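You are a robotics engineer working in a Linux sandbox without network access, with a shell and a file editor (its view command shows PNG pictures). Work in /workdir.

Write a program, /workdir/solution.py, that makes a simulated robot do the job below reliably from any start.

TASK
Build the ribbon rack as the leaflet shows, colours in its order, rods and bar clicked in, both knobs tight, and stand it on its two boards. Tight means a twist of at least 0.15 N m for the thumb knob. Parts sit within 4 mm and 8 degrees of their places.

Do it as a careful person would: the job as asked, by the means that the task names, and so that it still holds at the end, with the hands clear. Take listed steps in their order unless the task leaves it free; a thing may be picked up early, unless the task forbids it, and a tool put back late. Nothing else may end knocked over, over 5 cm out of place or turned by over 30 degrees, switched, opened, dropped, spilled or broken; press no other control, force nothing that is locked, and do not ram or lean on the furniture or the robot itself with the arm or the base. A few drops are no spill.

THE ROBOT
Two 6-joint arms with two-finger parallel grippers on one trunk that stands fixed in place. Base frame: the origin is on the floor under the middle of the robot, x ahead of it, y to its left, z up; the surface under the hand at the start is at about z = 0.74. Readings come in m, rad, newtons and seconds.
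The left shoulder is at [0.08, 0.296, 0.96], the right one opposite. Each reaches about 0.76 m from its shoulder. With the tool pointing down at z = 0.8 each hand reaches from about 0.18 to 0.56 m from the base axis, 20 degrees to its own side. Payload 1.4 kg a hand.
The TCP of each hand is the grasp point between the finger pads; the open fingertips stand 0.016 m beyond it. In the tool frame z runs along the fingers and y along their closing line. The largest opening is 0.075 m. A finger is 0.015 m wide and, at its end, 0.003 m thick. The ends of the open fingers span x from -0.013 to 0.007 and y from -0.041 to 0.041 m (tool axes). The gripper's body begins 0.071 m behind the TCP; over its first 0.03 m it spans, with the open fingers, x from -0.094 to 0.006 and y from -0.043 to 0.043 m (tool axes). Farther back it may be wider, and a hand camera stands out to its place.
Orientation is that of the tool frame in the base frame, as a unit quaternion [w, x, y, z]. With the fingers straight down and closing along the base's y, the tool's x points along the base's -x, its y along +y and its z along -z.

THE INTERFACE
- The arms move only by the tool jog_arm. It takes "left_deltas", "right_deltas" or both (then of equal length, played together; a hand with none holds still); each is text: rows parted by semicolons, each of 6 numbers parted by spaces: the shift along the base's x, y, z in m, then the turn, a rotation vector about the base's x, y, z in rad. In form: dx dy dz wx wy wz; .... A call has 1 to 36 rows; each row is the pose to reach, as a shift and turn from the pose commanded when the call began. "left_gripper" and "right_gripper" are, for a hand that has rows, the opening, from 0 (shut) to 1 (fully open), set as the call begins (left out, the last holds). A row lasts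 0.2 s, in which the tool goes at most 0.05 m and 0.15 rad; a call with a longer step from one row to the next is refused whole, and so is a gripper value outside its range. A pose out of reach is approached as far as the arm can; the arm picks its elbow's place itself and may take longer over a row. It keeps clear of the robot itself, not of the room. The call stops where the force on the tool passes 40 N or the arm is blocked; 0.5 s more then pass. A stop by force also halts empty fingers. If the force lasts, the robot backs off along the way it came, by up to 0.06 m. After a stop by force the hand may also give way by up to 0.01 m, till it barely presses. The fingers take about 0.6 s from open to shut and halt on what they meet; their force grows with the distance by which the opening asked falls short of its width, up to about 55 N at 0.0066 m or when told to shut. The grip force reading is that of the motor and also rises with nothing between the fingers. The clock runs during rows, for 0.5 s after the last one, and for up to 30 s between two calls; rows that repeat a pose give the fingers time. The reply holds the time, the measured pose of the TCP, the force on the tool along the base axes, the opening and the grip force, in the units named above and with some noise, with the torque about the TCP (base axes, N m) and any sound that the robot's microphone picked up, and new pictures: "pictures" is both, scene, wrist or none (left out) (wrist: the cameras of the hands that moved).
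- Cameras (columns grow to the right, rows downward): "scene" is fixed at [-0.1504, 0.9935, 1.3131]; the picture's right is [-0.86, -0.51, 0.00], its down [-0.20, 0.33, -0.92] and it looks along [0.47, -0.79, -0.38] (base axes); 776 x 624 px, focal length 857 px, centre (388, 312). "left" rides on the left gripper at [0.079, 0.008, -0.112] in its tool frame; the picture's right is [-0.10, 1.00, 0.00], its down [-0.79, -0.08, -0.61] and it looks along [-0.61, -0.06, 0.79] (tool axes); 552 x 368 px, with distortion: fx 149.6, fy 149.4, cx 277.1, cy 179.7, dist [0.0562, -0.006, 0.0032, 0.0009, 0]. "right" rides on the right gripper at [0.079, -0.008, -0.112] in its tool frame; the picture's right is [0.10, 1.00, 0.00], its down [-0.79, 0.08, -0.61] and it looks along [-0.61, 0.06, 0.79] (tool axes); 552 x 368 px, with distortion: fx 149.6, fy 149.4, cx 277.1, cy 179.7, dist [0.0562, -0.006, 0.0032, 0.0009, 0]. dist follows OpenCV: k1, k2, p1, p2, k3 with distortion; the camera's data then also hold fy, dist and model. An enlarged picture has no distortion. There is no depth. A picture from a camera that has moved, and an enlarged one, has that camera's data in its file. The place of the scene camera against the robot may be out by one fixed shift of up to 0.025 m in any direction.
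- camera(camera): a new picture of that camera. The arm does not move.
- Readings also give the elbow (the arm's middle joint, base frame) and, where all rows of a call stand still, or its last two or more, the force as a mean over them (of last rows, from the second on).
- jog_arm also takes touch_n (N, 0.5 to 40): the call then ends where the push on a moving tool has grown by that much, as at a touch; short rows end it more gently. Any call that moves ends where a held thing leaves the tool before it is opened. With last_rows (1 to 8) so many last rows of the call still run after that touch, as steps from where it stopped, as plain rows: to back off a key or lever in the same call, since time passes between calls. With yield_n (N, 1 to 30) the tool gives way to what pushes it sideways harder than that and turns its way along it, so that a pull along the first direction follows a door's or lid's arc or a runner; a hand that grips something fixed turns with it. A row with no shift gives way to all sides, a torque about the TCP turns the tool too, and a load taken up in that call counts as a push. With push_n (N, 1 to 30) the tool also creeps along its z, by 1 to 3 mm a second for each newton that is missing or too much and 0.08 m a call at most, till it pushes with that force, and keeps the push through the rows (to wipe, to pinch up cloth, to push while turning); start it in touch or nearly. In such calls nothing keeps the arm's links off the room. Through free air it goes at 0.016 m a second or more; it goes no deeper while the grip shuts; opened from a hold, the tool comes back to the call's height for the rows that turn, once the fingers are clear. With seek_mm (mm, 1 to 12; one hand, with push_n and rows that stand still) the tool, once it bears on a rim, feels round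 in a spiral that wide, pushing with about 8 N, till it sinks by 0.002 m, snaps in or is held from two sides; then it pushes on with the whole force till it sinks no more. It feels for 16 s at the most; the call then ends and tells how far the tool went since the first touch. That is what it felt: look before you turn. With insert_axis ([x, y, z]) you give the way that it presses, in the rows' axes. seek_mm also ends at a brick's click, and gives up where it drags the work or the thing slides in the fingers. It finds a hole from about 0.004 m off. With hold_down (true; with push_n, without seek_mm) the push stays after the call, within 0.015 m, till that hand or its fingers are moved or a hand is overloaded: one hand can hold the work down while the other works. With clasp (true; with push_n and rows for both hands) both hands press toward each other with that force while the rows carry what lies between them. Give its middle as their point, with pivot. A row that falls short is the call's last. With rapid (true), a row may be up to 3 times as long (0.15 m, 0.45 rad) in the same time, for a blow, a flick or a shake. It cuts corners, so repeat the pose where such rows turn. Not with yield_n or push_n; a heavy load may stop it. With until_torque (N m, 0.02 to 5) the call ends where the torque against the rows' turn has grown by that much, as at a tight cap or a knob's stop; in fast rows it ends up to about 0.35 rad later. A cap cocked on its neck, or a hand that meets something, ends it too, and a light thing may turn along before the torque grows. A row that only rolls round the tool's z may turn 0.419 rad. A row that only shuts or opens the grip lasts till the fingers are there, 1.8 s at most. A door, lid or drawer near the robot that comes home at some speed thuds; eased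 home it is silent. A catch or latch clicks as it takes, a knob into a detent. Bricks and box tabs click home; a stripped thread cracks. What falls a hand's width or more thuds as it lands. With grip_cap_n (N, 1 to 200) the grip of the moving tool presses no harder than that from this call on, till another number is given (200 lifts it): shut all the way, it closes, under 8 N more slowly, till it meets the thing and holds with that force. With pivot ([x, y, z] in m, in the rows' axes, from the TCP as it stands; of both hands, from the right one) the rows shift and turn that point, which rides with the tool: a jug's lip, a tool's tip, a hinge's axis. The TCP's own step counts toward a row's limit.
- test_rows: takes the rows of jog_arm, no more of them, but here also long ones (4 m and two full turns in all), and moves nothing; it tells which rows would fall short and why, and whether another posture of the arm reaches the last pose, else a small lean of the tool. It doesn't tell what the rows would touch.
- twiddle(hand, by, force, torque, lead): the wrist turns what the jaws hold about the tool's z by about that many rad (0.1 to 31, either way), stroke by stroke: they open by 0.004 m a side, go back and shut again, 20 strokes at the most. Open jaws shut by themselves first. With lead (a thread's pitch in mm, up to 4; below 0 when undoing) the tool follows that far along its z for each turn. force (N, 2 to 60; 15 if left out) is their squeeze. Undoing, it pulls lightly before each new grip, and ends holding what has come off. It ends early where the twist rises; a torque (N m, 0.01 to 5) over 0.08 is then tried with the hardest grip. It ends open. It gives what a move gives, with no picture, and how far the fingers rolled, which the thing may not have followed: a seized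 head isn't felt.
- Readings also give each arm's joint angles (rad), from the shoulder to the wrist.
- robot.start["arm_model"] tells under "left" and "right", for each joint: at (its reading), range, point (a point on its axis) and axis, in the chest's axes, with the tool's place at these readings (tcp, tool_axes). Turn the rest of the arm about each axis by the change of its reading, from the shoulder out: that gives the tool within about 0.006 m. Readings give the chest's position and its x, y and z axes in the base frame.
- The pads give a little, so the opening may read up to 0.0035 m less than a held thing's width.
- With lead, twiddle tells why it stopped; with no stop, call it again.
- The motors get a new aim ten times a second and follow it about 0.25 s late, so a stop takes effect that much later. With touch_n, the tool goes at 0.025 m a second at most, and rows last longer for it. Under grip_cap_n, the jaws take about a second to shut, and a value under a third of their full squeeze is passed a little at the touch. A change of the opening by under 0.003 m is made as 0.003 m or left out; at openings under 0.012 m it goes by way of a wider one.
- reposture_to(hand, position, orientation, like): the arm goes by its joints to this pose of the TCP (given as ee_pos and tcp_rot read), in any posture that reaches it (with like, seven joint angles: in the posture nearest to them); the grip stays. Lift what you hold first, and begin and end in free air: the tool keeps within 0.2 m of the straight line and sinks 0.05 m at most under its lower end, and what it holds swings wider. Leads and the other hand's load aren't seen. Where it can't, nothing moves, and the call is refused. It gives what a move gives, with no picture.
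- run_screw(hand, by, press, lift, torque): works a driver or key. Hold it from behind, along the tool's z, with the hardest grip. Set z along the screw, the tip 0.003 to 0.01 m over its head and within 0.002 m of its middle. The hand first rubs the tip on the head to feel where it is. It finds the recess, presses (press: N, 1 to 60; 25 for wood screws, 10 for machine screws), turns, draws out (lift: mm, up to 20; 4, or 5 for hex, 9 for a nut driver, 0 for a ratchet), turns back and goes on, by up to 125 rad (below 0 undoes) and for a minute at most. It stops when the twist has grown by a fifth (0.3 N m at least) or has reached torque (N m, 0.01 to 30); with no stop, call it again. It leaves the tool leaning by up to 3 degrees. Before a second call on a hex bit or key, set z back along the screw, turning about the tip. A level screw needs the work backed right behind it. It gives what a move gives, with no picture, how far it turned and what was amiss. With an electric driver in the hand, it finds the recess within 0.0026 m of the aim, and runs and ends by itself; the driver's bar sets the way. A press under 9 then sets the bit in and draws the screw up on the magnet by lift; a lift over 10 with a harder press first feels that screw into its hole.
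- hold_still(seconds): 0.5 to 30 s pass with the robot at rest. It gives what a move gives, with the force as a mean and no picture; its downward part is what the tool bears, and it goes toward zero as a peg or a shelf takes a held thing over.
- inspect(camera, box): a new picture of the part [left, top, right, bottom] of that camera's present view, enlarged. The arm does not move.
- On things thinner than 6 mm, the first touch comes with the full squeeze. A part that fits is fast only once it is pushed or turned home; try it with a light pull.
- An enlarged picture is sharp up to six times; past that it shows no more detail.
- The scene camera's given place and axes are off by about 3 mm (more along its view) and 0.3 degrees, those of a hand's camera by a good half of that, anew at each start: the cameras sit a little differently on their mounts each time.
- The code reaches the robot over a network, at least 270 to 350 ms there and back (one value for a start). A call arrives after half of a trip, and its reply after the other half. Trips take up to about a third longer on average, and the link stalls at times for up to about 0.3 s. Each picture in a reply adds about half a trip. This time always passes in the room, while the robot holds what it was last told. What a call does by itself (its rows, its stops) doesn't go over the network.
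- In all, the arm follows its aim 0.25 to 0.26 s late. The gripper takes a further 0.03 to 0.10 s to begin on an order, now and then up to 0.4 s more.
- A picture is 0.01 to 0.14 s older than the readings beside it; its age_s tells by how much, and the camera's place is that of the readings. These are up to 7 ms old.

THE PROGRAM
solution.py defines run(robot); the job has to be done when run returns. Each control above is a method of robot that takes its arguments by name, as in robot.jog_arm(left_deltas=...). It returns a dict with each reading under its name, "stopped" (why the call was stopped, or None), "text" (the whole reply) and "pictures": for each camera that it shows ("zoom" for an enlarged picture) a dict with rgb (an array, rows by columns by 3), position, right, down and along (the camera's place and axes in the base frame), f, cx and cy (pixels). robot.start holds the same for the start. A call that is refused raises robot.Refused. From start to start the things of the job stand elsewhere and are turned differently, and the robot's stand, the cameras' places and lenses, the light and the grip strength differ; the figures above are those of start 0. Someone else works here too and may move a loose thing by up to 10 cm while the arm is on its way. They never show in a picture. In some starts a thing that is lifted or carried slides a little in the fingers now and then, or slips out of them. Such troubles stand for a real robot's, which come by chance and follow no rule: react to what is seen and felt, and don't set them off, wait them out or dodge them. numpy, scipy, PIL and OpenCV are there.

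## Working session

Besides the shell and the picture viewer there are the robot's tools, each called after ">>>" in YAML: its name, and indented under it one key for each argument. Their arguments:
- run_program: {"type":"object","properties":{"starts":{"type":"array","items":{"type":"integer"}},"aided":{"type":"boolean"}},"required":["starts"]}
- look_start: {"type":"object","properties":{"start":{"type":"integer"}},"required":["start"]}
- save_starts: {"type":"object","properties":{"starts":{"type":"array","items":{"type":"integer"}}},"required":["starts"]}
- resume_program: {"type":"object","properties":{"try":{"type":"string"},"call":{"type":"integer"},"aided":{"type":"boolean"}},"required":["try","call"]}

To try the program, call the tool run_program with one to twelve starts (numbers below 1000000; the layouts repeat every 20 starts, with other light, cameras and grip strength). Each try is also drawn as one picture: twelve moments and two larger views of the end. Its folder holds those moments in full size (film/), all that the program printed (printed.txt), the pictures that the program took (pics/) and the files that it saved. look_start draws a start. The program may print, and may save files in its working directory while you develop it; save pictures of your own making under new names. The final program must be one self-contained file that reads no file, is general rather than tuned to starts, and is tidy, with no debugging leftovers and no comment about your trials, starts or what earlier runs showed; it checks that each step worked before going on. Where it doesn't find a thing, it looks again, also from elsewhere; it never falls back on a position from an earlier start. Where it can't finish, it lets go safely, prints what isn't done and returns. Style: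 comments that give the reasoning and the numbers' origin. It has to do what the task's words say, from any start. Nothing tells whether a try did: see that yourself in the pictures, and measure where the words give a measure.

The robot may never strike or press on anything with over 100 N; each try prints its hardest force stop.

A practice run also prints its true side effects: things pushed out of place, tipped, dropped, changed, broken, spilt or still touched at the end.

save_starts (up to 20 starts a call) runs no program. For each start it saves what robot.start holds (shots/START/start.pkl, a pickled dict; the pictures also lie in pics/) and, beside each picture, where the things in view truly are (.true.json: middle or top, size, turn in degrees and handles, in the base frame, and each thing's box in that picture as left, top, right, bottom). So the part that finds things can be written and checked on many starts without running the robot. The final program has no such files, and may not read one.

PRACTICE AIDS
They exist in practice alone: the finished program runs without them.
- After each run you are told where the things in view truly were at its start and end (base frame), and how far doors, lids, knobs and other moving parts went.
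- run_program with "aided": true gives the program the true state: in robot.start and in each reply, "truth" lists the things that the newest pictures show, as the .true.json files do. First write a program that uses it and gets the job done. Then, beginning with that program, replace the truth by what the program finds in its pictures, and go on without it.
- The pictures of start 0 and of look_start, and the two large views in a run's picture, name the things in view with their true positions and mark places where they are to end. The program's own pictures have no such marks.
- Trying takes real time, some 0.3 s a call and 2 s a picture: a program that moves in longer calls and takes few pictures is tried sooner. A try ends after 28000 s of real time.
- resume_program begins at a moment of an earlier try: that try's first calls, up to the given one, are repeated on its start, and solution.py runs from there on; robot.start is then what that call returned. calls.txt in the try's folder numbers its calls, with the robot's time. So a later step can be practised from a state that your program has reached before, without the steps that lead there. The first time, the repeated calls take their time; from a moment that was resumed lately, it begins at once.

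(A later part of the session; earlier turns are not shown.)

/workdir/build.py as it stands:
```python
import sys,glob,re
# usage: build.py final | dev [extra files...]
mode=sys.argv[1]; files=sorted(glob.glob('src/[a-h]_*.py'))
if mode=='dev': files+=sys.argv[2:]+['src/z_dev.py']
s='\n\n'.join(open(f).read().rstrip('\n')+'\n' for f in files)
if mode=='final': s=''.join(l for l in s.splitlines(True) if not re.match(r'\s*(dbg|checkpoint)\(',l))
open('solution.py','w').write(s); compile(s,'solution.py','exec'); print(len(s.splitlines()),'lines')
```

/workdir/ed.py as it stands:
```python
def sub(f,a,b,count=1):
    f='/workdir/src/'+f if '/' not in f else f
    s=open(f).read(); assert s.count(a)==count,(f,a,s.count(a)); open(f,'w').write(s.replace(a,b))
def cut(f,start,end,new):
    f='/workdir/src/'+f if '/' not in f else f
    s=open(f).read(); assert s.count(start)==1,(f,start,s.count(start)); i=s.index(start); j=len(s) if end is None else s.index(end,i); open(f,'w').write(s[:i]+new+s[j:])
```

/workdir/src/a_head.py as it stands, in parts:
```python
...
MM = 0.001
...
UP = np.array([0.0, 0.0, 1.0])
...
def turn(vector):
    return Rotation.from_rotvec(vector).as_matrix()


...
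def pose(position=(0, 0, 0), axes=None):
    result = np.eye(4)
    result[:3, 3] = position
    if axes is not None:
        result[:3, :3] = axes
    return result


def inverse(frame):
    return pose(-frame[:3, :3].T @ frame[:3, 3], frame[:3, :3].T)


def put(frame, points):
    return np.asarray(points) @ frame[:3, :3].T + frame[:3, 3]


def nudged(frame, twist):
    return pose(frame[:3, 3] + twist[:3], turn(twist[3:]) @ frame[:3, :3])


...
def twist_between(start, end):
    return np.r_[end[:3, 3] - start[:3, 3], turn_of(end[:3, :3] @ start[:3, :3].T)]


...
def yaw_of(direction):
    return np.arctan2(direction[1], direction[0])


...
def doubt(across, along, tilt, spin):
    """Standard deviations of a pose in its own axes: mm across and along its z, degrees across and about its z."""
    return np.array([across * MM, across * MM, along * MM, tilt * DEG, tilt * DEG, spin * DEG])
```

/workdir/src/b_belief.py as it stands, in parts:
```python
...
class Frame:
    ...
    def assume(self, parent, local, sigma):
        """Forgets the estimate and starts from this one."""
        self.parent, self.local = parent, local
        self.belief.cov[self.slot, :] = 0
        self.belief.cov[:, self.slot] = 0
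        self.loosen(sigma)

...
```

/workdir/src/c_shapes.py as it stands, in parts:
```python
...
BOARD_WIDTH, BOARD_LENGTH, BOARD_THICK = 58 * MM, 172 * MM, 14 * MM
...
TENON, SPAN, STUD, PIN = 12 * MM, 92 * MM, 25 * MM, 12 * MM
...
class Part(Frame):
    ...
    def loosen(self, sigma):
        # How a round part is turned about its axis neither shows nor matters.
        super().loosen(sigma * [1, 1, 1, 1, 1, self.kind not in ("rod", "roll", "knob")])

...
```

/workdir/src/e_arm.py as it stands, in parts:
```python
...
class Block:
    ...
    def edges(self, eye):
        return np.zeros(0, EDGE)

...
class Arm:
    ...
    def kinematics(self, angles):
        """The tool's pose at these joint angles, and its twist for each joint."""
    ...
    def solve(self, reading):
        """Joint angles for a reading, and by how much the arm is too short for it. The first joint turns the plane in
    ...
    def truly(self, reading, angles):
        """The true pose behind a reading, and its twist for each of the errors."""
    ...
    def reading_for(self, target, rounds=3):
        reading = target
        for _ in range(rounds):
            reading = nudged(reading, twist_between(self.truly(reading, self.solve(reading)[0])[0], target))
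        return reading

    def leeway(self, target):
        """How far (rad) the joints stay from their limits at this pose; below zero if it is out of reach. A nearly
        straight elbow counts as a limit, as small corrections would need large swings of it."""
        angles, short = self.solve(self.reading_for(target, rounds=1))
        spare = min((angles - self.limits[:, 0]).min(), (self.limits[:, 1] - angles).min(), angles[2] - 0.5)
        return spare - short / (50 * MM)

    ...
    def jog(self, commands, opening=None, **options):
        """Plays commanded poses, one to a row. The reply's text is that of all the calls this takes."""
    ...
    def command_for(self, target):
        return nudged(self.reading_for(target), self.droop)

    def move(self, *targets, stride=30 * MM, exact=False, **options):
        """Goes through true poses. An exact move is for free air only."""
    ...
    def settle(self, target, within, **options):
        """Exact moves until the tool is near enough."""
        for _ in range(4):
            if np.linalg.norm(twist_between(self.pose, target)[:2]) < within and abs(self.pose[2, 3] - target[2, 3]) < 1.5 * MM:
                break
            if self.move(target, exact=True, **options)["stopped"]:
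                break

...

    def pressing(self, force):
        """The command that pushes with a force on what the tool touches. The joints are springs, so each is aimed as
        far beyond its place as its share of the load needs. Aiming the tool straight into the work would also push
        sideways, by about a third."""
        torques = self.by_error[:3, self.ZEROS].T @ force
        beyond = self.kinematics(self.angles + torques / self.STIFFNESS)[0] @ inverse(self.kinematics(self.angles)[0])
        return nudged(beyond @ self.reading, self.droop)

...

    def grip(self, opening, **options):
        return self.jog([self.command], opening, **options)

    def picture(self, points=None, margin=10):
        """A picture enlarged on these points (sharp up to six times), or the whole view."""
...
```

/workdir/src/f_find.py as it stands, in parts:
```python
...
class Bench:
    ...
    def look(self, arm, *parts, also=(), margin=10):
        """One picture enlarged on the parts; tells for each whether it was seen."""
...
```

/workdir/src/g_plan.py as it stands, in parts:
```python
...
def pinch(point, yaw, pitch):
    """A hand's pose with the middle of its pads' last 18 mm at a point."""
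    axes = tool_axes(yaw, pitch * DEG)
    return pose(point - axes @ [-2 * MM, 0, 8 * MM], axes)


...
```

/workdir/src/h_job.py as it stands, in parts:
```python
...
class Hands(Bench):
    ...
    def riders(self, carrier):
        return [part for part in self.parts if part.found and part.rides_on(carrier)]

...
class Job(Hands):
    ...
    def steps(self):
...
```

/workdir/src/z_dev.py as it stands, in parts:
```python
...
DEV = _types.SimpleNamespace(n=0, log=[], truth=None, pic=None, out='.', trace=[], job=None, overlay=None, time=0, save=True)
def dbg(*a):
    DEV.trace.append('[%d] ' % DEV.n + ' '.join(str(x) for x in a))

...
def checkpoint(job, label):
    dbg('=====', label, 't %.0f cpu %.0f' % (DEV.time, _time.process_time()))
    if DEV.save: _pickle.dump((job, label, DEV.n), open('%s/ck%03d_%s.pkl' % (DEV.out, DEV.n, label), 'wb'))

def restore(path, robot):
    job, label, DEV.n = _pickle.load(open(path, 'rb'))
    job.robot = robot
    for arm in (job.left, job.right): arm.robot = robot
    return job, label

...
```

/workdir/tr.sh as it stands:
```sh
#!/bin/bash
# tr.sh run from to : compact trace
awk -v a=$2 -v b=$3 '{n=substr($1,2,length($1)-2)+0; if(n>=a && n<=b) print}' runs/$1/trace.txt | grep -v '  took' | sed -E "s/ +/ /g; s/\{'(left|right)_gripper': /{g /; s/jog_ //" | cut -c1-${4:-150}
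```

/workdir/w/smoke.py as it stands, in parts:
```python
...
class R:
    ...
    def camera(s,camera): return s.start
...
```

View /workdir/w/m.png

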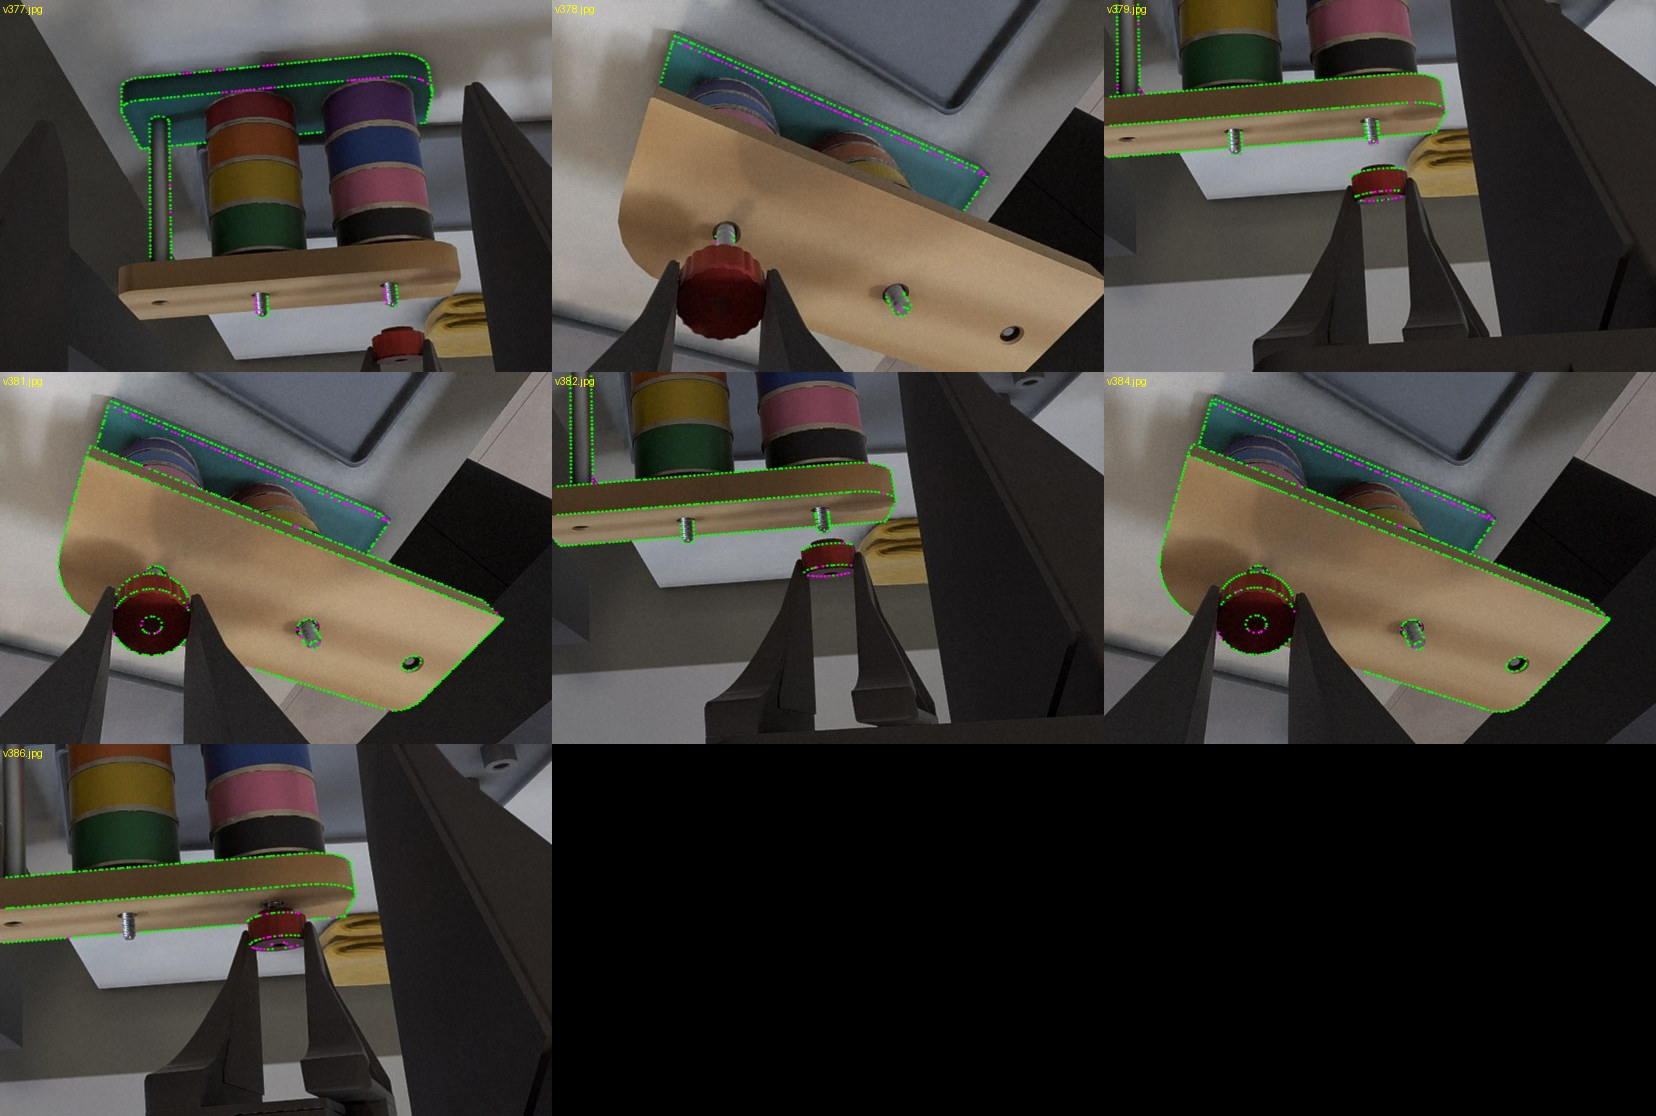

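```bash
cd /workdir && cat > w/e2.py <<'EOF'
import sys; sys.path.insert(0,'/workdir')
from ed import *
cut('e_arm.py','''    def pressing(self, force):''','''    def grip(self''','''    def pressing(self, newtons, reading):
        """The command that pushes straight down on what the tool touches at this reading. The joints are springs, so
        each is aimed as far beyond its place as its share of the load needs. Aiming the tool straight into the work
        would also push sideways, by about a third."""
        angles = self.solve(reading)[0]
        torques = -newtons * self.truly(reading, angles)[1][2, self.ZEROS]
        beyond = self.kinematics(angles + torques / self.STIFFNESS)[0] @ inverse(self.kinematics(angles)[0])
        return nudged(beyond @ reading, self.droop)

    def press(self, newtons):
        """Pushes straight down; 0 lets off."""
        rows = steps(self.command, self.pressing(newtons, self.reading), 4 * MM)
        return self.jog(rows + rows[-1:] * 3)

''')
EOF
python w/e2.py; cat > w/x_knob2.py <<'EOF'
def tru(names=('knob', 'end board')):
    for t in DEV.truth or []:
        if any(n in t['name'] for n in names) and abs(t['centre'][1]) < .1: dbg('   TRUE', t['name'], t['centre'], t['yaw'], t['tilt'])
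def run(robot):
    self, label = restore('/workdir/runs/020_start4/ck386_on.pkl', robot)
    arm = self.right; knob = self.riders(arm)[0]; rod = self.posts['far']
    eye = self.left
    def peek():
        eye.picture(knob.edges(eye.camera.position)['at'], 25); tru()
    PUSH = 10
    def round_stud(hand, angle):
        stud = pose(put(rod.pose, SPAN * UP))
        return stud @ pose(angle / (2 * np.pi) * MM * UP, turn(angle * UP)) @ inverse(stud) @ hand
    def room(hand, way):
        angle = 0
        while abs(angle) < 3.4 and arm.leeway(round_stud(hand, angle + way * 0.1)) > 0.15: angle += way * 0.1
        return angle
    height = (inverse(rod.pose) @ knob.pose)[2, 3]
    dbg('height', (height - SPAN - BOARD_THICK) * 1e3)
    for stroke in range(12):
        arm.press(PUSH)
        hand, sweep = arm.pose, room(arm.pose, -1)
        rows = [arm.pressing(PUSH, arm.reading_for(round_stud(hand, a))) for a in np.arange(-0.1, sweep - 0.01, -0.1)]
        reply = arm.jog(rows + rows[-1:] * 2, until_torque=0.12)
        done = -np.unwrap([0, twist_between(hand, arm.pose)[5]])[1] % (2 * np.pi)
        dbg('stroke', stroke, 'planned %.2f done %.2f' % (-sweep, done), 'torque', arm.torque, 'off', (arm.pose[:3, 3] - round_stud(hand, -done)[:3, 3]) * 1e3)
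        if reply['stopped']:
            peek()
            checkpoint(self, 'stopped')
            arm.press(14)
            hand = arm.pose
            for k in range(1, 25):
                row = arm.pressing(14, arm.reading_for(round_stud(hand, -0.03 * k)))
                r = arm.jog([row] * 3)
                dbg('step', k, 'turned %.3f' % -twist_between(hand, arm.pose)[5], 'torque', arm.torque)
                if abs(arm.torque[2]) > 0.3: break
            peek(); arm.press(0); arm.grip(45 * MM); peek()
            return
        arm.press(0)
        arm.grip(45 * MM)
        height -= done / (2 * np.pi) * MM
        knob.assume(rod, pose(height * UP), doubt(0.2, 1.0, 0.5, 0))
        back = room(arm.pose, 1)
        arm.move(*[], round_stud(arm.pose, 0.01)) if False else None
        rows = [arm.command_for(round_stud(arm.pose, a) @ pose([0, 0, a / (2 * np.pi) * MM])) for a in np.arange(0.14, back + 0.01, 0.14)]
        arm.jog(rows + rows[-1:] * 2)
        self.base.loosen(doubt(2, 0, 0, 2)); self.lid.loosen(doubt(0.3, 0, 0, 0.3))
        self.look(arm, self.lid, knob); tru()
        height = knob.local[2, 3]
        dbg('height', (height - SPAN - BOARD_THICK) * 1e3)
        arm.settle(pinch(knob.position + 13.5 * MM * UP, yaw_of(-arm.pose[:3, 0]), 0), 1 * MM)
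        arm.grip(0, grip_cap_n=30)
EOF
python build.py dev w/x_knob2.py
```

```text
1703 lines
```

>>> resume_program:
  try: "020_start4"
  call: 386
  aided: true

```text
start 4: the program ran to its end; ended at 1168 s after 97 calls; force stops 0; side effects: none; picture: runs/021_start4/film.png
truly, at the start (base frame, m): rack end board middle [0.466, 0.024, 0.747], turned -104.0 degrees; closing board middle [0.364, -0.123, 0.751], turned -96.0 degrees; ribbon roll middle [0.346, 0.18, 0.753], turned -87.0 degrees; ribbon roll middle [0.505, 0.273, 0.755], turned -87.0 degrees; ribbon roll middle [0.26, 0.259, 0.756], turned -87.0 degrees; ribbon roll middle [0.428, 0.184, 0.757], turned -87.0 degrees; ribbon roll middle [0.342, 0.264, 0.757], turned -87.0 degrees; ribbon roll middle [0.264, 0.175, 0.756], turned -87.0 degrees; ribbon roll middle [0.423, 0.268, 0.755], turned -87.0 degrees; ribbon roll middle [0.51, 0.189, 0.753], turned -87.0 degrees; reel rod middle [0.506, -0.175, 0.81], turned -96.0 degrees; thumb knob middle [0.358, -0.264, 0.747], turned 175.0 degrees; reel rod middle [0.5, -0.229, 0.81], turned -96.0 degrees; thumb knob middle [0.551, -0.317, 0.747], turned -179.0 degrees; guide bar middle [0.511, -0.12, 0.804], turned -96.0 degrees; reel tray middle [0.385, 0.224, 0.745], turned -87.0 degrees
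truly, at the end (base frame, m): rack end board middle [0.31, -0.007, 0.747], turned -98.0 degrees; closing board middle [0.31, -0.006, 0.853], turned -98.0 degrees; ribbon roll middle [0.294, -0.001, 0.763], turned -115.0 degrees; ribbon roll middle [0.295, -0.002, 0.783], turned -134.0 degrees; ribbon roll middle [0.295, -0.002, 0.806], turned -40.0 degrees; ribbon roll middle [0.295, -0.002, 0.831], turned -120.0 degrees; ribbon roll middle [0.359, -0.011, 0.767], turned -124.0 degrees; ribbon roll middle [0.359, -0.011, 0.792], turned -115.0 degrees; ribbon roll middle [0.359, -0.011, 0.815], turned -141.0 degrees; ribbon roll middle [0.359, -0.011, 0.835], turned -134.0 degrees; reel rod middle [0.294, -0.002, 0.807], turned -9.0 degrees; thumb knob middle [0.359, -0.011, 0.867], turned 175.0 degrees; thumb knob middle [0.551, -0.317, 0.747], turned -179.0 degrees; guide bar middle [0.243, 0.006, 0.8], turned 21.0 degrees; reel tray middle [0.385, 0.224, 0.745], turned -87.0 degrees; rod tray middle [0.394, -0.164, 0.749], turned -96.0 degrees
calls 483 pics 12 cpu 5
```

```bash
cd /workdir && ./tr.sh 021_start4 386 412 170; echo ...; grep -a "stroke\|TRUE\|height" runs/021_start4/trace.txt | cut -c1-130 | tail -32; ./tr.sh 021_start4 452 483 150 | grep -v "~ r 3r\|match\|TRUE"
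```

```text
[386] height 3.494406117037314
[387] ~ r 11r [ -9.1 -0.7 -29.5] 3.8° -> [359.1 -28.6 885.7] F [ 1. 1. 10.] T [-0.08 0.15 -0.03] w 24.4 t888 
[388] ~ r 32r [ 2.9 -6.7 -5.4] 171.6° {'until_torque': 0.12} -> [362.7 -20.9 882.6] F [-1. -1. 10.] T [ 0.1 -0.34 0.02] w 24.4 t896 
[388] stroke 0 planned 3.00 done 2.99 torque [ 0.1 -0.34 0.02] off [-0.87 -2.12 -0.28]
[389] ~ r 12r [ 8.4 14.8 28.1] 5.5° -> [363.3 -20.1 884.1] F [-1. -0. -1.] T [ 0.07 -0.23 0.02] w 24.4 t900 
[390] ~ r 1r [0. 0. 0.] 0.0° {g 0.6} -> [363.7 -20.5 884.1] F [ 0. 1. -0.] w 45.4 t901 
[391] ~ r 10r [-2. 1.5 4.7] 64.2° -> [361.9 -19.7 888.1] F [-0. 1. 0.] w 45.4 t904 
[392] match closing board q 0.86 n 177 s 1.8 mm [-0.2 0.3 -0.3] deg [-0. 0.4 0.2] f 280
[392] match knob q 0.98 n 74 s 2.1 mm [-0.6 -0.8 0. ] deg [-0. -0.1 -0.3] f 280
[392] TRUE rack end board [0.308, -0.016, 0.747] -90.0 0
[392] TRUE thumb knob [0.358, -0.012, 0.871] 34.0 0
[392] height 2.9175974119064736
[393] ~ r 14r [-1.9 -1. -1.3] 2.2° -> [358.4 -20.4 883.9] F [-1. -0. -0.] w 45.4 t908 
[394] ~ r 14r [ 0.3 -0. 1.4] 0.8° -> [360. -20.2 887.6] F [0. 0. 0.] w 45.4 t912 
[395] ~ r 14r [-0.7 -0.2 -0.8] 0.2° -> [358.9 -20.4 886.4] F [ 1. -0. 0.] w 45.4 t915 
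[396] ~ r 1r [0. 0. 0.] 0.0° {'grip_cap_n': 30, 'right_gripper': 0.0} -> [359.3 -21.2 886.4] F [-1. -1. -1.] w 24.2 t917 
[397] ~ r 11r [ 1.4 -6.4 -27.4] 2.9° -> [360.1 -21.5 885.3] F [-0. -0. 11.] w 24.2 t920 
[398] ~ r 13r [-6.8 -9.9 -4.3] 63.0° {'until_torque': 0.12} -> [363.4 -22.1 881.7] F [-0. 1. 10.] T [-0.05 -0.16 0.03] w 24.2 t924 
[398] stroke 1 planned 1.10 done 1.09 torque [-0.05 -0.16 0.03] off [ 1.8 -0.55 -0.96]
[399] ~ r 12r [ 9.9 14.6 27. ] 5.9° -> [363.5 -21. 882.6] F [0. 1. 0.] w 24.2 t927 
[400] ~ r 1r [0. 0. 0.] 0.0° {g 0.6} -> [362.6 -22. 881.4] F [0. 1. 1.] w 45.2 t928 
[401] ~ r 26r [-3.1 -4.3 0.8] 167.6° -> [360.1 -28.1 880.7] F [1. 0. 0.] w 45.2 t934 
[402] match closing board q 0.97 n 310 s 1.1 mm [0. 0.5 0. ] deg [ 0.2 -0.1 0.1] f 411
[402] match knob q 0.99 n 97 s 1.1 mm [ 0.1 -0.3 0.4] deg [-0.5 0. -0.1] f 411
[402] TRUE rack end board [0.308, -0.016, 0.747] -90.0 0
[402] TRUE thumb knob [0.358, -0.013, 0.871] -28.0 0
[402] height 3.0787369425823283
[403] ~ r 14r [ 0.8 -1.8 2.5] 1.1° -> [360.3 -28.5 885.1] F [-0. -1. 0.] w 45.2 t938 
[404] ~ r 1r [0. 0. 0.] 0.0° {'grip_cap_n': 30, 'right_gripper': 0.0} -> [360.6 -28.5 885.1] F [-0. -0. -0.] w 24.8 t940 
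[405] ~ r 11r [-13.4 -4.2 -27.1] 4.5° -> [360.1 -28.8 883.9] F [-1. -1. 9.] w 24.8 t943 
[406] ~ r 36r [ 8.5 -2. -3.2] 165.4° {'until_torque': 0.12} -> [363.8 -23. 882. ] F [-0. 1. 10.] w 24.8 t954 
[406] stroke 2 planned 3.40 done 3.40 torque [-0.02 -0.06 0.01] off [ 0.44 -3.55 -0.91]
[407] ~ r 11r [ 8.1 11.6 27.2] 4.9° -> [364.1 -22.5 883.4] F [-1. 0. -1.] T [ 0.08 -0.22 -0.02] w 24.8 t957 
[408] ~ r 1r [0. 0. 0.] 0.0° {g 0.6} -> [364.4 -22. 883.1] F [-1. -0. 1.] w 44.8 t959 
[409] ~ r 26r [-5.3 -3.5 1.4] 167.2° -> [358.7 -27.3 881.1] F [1. 0. 1.] w 44.8 t965 
[410] match closing board q 0.96 n 297 s 1.1 mm [-0. 0.3 -0.2] deg [ 0.2 -0.2 0.1] f 408
[410] match knob q 0.97 n 107 s 1.2 mm [ 0. -0.4 0.3] deg [-0.5 -0.1 -0.1] f 408
[410] TRUE rack end board [0.308, -0.016, 0.747] -90.0 0
[410] TRUE thumb knob [0.358, -0.013, 0.87] 140.0 0
[410] height 2.754251142314921
[411] ~ r 14r [ 2.4 -1.8 1.3] 1.7° -> [361.2 -28.2 884.6] F [ 0. -1. -1.] w 44.8 t969 
[412] ~ r 1r [0. 0. 0.] 0.0° {'grip_cap_n': 30, 'right_gripper': 0.0} -> [361. -28.4 885.7] F [0. 0. 1.] w 24.8 t971 
...
[402] height 3.0787369425823283
[406] stroke 2 planned 3.40 done 3.40 torque [-0.02 -0.06  0.01] off [ 0.44 -3.55 -0.91]
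[410]    TRUE rack end board [0.308, -0.016, 0.747] -90.0 0
[410]    TRUE thumb knob [0.358, -0.013, 0.87] 140.0 0
[410] height 2.754251142314921
[414] stroke 3 planned 3.30 done 3.29 torque [-0.01 -0.16  0.01] off [ 0.65 -2.89 -1.2 ]
[418]    TRUE rack end board [0.308, -0.016, 0.747] -90.0 0
[418]    TRUE thumb knob [0.358, -0.013, 0.87] -49.0 0
[418] height 2.338204140383908
[422] stroke 4 planned 3.40 done 3.39 torque [-0.09  0.02  0.02] off [-0.08 -1.45 -0.8 ]
[426]    TRUE rack end board [0.309, -0.016, 0.747] -90.0 0
[426]    TRUE thumb knob [0.359, -0.013, 0.869] 116.0 0
[426] height 1.7809968656950625
[429] stroke 5 planned 3.40 done 3.39 torque [ 0.06 -0.2  -0.02] off [-0.36 -2.85 -1.28]
[433]    TRUE rack end board [0.309, -0.016, 0.747] -89.0 0
[433]    TRUE thumb knob [0.359, -0.013, 0.869] -75.0 0
[433] height 1.4631119870796139
[437] stroke 6 planned 3.30 done 3.29 torque [-0.06 -0.05 -0.01] off [ 0.75 -1.75 -1.01]
[441]    TRUE rack end board [0.309, -0.017, 0.747] -89.0 0
[441]    TRUE thumb knob [0.359, -0.013, 0.868] 96.0 0
[441] height 1.017363939961503
[445] stroke 7 planned 3.40 done 3.39 torque [ 0.08 -0.28 -0.01] off [ 0.71 -2.65 -0.84]
[449]    TRUE rack end board [0.309, -0.017, 0.747] -89.0 0
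[449]    TRUE thumb knob [0.359, -0.013, 0.868] -99.0 0
[449] height 0.44799244950009637
[453] stroke 8 planned 3.40 done 1.01 torque [-0.01  0.11 -0.01] off [3.16 0.49 0.6 ]
[454]    TRUE rack end board [0.311, -0.018, 0.747] -87.0 0
[454]    TRUE thumb knob [0.361, -0.012, 0.867] -150.0 0
[480]    TRUE rack end board [0.31, -0.007, 0.747] -98.0 0
[480]    TRUE thumb knob [0.36, -0.011, 0.867] 175.0 0
[483]    TRUE rack end board [0.31, -0.007, 0.747] -98.0 0
[483]    TRUE thumb knob [0.359, -0.011, 0.867] 175.0 0
[452] ~ r 11r [-12.5 -3.4 -27.2] 4.8° -> [361.5 -28.4 880.8] F [0. 0. 8.] w 24.6 t1118 
[453] ~ r 36r [ 4.8 -4.7 -3.8] 165.4° {'until_torque': 0.12} -> [362.5 -24. 883.3] F [1. 2. 1.] w 24.2 t1124 stopped in row 12 (right hand): the torqu
[453] stroke 8 planned 3.40 done 1.01 torque [-0.01 0.11 -0.01] off [3.16 0.49 0.6 ]
[454] ===== stopped t 1124 cpu 5
[455] ~ r 13r [ -4.7 1.3 -38.3] 3.1° -> [362.1 -23.6 881.8] F [-1. -2. 13.] T [ 0.06 -0.15 -0.02] w 24.2 t1128 
[456] step 1 turned 0.007 torque [0.04 0.03 0.07]
[457] step 2 turned 0.035 torque [ 0.03 -0.01 0.09]
[458] step 3 turned 0.061 torque [0.01 0.01 0.11]
[459] step 4 turned 0.089 torque [ 0.03 -0.02 0.1 ]
[460] step 5 turned 0.117 torque [-0.01 -0.09 0.13]
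[461] step 6 turned 0.148 torque [ 0.01 -0.01 0.13]
[462] step 7 turned 0.173 torque [0.03 0.04 0.17]
[463] step 8 turned 0.205 torque [0.01 0.1 0.15]
[464] step 9 turned 0.230 torque [ 0.01 -0.03 0.19]
[465] step 10 turned 0.260 torque [-0.06 -0.05 0.13]
[466] step 11 turned 0.293 torque [0.03 0. 0.18]
[467] step 12 turned 0.322 torque [-0.02 0.02 0.15]
[468] step 13 turned 0.350 torque [0.02 0. 0.19]
[469] step 14 turned 0.384 torque [ 0.05 -0.05 0.21]
[470] step 15 turned 0.416 torque [ 0.17 -0.04 0.15]
[471] step 16 turned 0.448 torque [ 0.02 -0.04 0.13]
[472] step 17 turned 0.476 torque [ 0.12 -0.14 0.18]
[473] step 18 turned 0.510 torque [-0.04 -0.08 0.12]
[474] step 19 turned 0.533 torque [-0.03 -0.08 0.17]
[475] step 20 turned 0.562 torque [-0.09 -0.06 0.16]
[476] step 21 turned 0.595 torque [-0.11 -0.03 0.16]
[477] step 22 turned 0.618 torque [ 0.03 -0.02 0.19]
[478] step 23 turned 0.655 torque [ 0.09 -0.04 0.16]
[479] step 24 turned 0.690 torque [ 0. -0.11 0.14]
[481] ~ r 13r [ 0.7 4.7 37.4] 3.7° -> [362.9 -20.4 882.1] F [ 1. -1. 1.] w 24.0 t1166 
[482] ~ r 1r [0. 0. 0.] 0.0° {g 0.6} -> [362.6 -20.8 880.2] F [-0. 0. 0.] w 45.2 t1168 
```

```bash
cd /workdir && ls && ls src w && wc -l src/*.py && cat build.py ed.py tr.sh
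```

```text
build.py
dv.py
ed.py
mont.py
old
pics
replay.py
runs
shots
solution.py
src
start0
tr.sh
w
src:
a_head.py
b_belief.py
c_shapes.py
d_vision.py
e_arm.py
f_find.py
g_plan.py
h_job.py
z_dev.py

w:
a.txt
a2.pkl
b.txt
bl.py
chk.py
dims.pkl
dims.py
e1.py
e2.py
empty.py
fr.py
geo.py
id.py
kp.py
lay.py
m.png
m1.png
m2.png
m3.png
mock.py
pl.py
rect.py
resume.txt
rp
sc0.png
sc1.png
sc2.png
sc3.png
sc4.png
smoke.py
su.py
t.py
t1.py
t2.py
t3.py
t4.py
t5.py
t6.py
t7.py
t8.py
tips.py
x_knob1.py
x_knob2.py
x_resume.py
  120 src/a_head.py
   87 src/b_belief.py
  185 src/c_shapes.py
  262 src/d_vision.py
  275 src/e_arm.py
  124 src/f_find.py
  120 src/g_plan.py
  366 src/h_job.py
  100 src/z_dev.py
 1639 total
import sys,glob,re
# usage: build.py final | dev [extra files...]
mode=sys.argv[1]; files=sorted(glob.glob('src/[a-h]_*.py'))
if mode=='dev': files+=sys.argv[2:]+['src/z_dev.py']
s='\n\n'.join(open(f).read().rstrip('\n')+'\n' for f in files)
if mode=='final': s=''.join(l for l in s.splitlines(True) if not re.match(r'\s*(dbg|checkpoint)\(',l))
open('solution.py','w').write(s); compile(s,'solution.py','exec'); print(len(s.splitlines()),'lines')
def sub(f,a,b,count=1):
    f='/workdir/src/'+f if '/' not in f else f
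    s=open(f).read(); assert s.count(a)==count,(f,a,s.count(a)); open(f,'w').write(s.replace(a,b))
def cut(f,start,end,new):
    f='/workdir/src/'+f if '/' not in f else f
    s=open(f).read(); assert s.count(start)==1,(f,start,s.count(start)); i=s.index(start); j=len(s) if end is None else s.index(end,i); open(f,'w').write(s[:i]+new+s[j:])
#!/bin/bash
# tr.sh run from to : compact trace
awk -v a=$2 -v b=$3 '{n=substr($1,2,length($1)-2)+0; if(n>=a && n<=b) print}' runs/$1/trace.txt | grep -v '  took' | sed -E "s/ +/ /g; s/\{'(left|right)_gripper': /{g /; s/jog_ //" | cut -c1-${4:-150}
```

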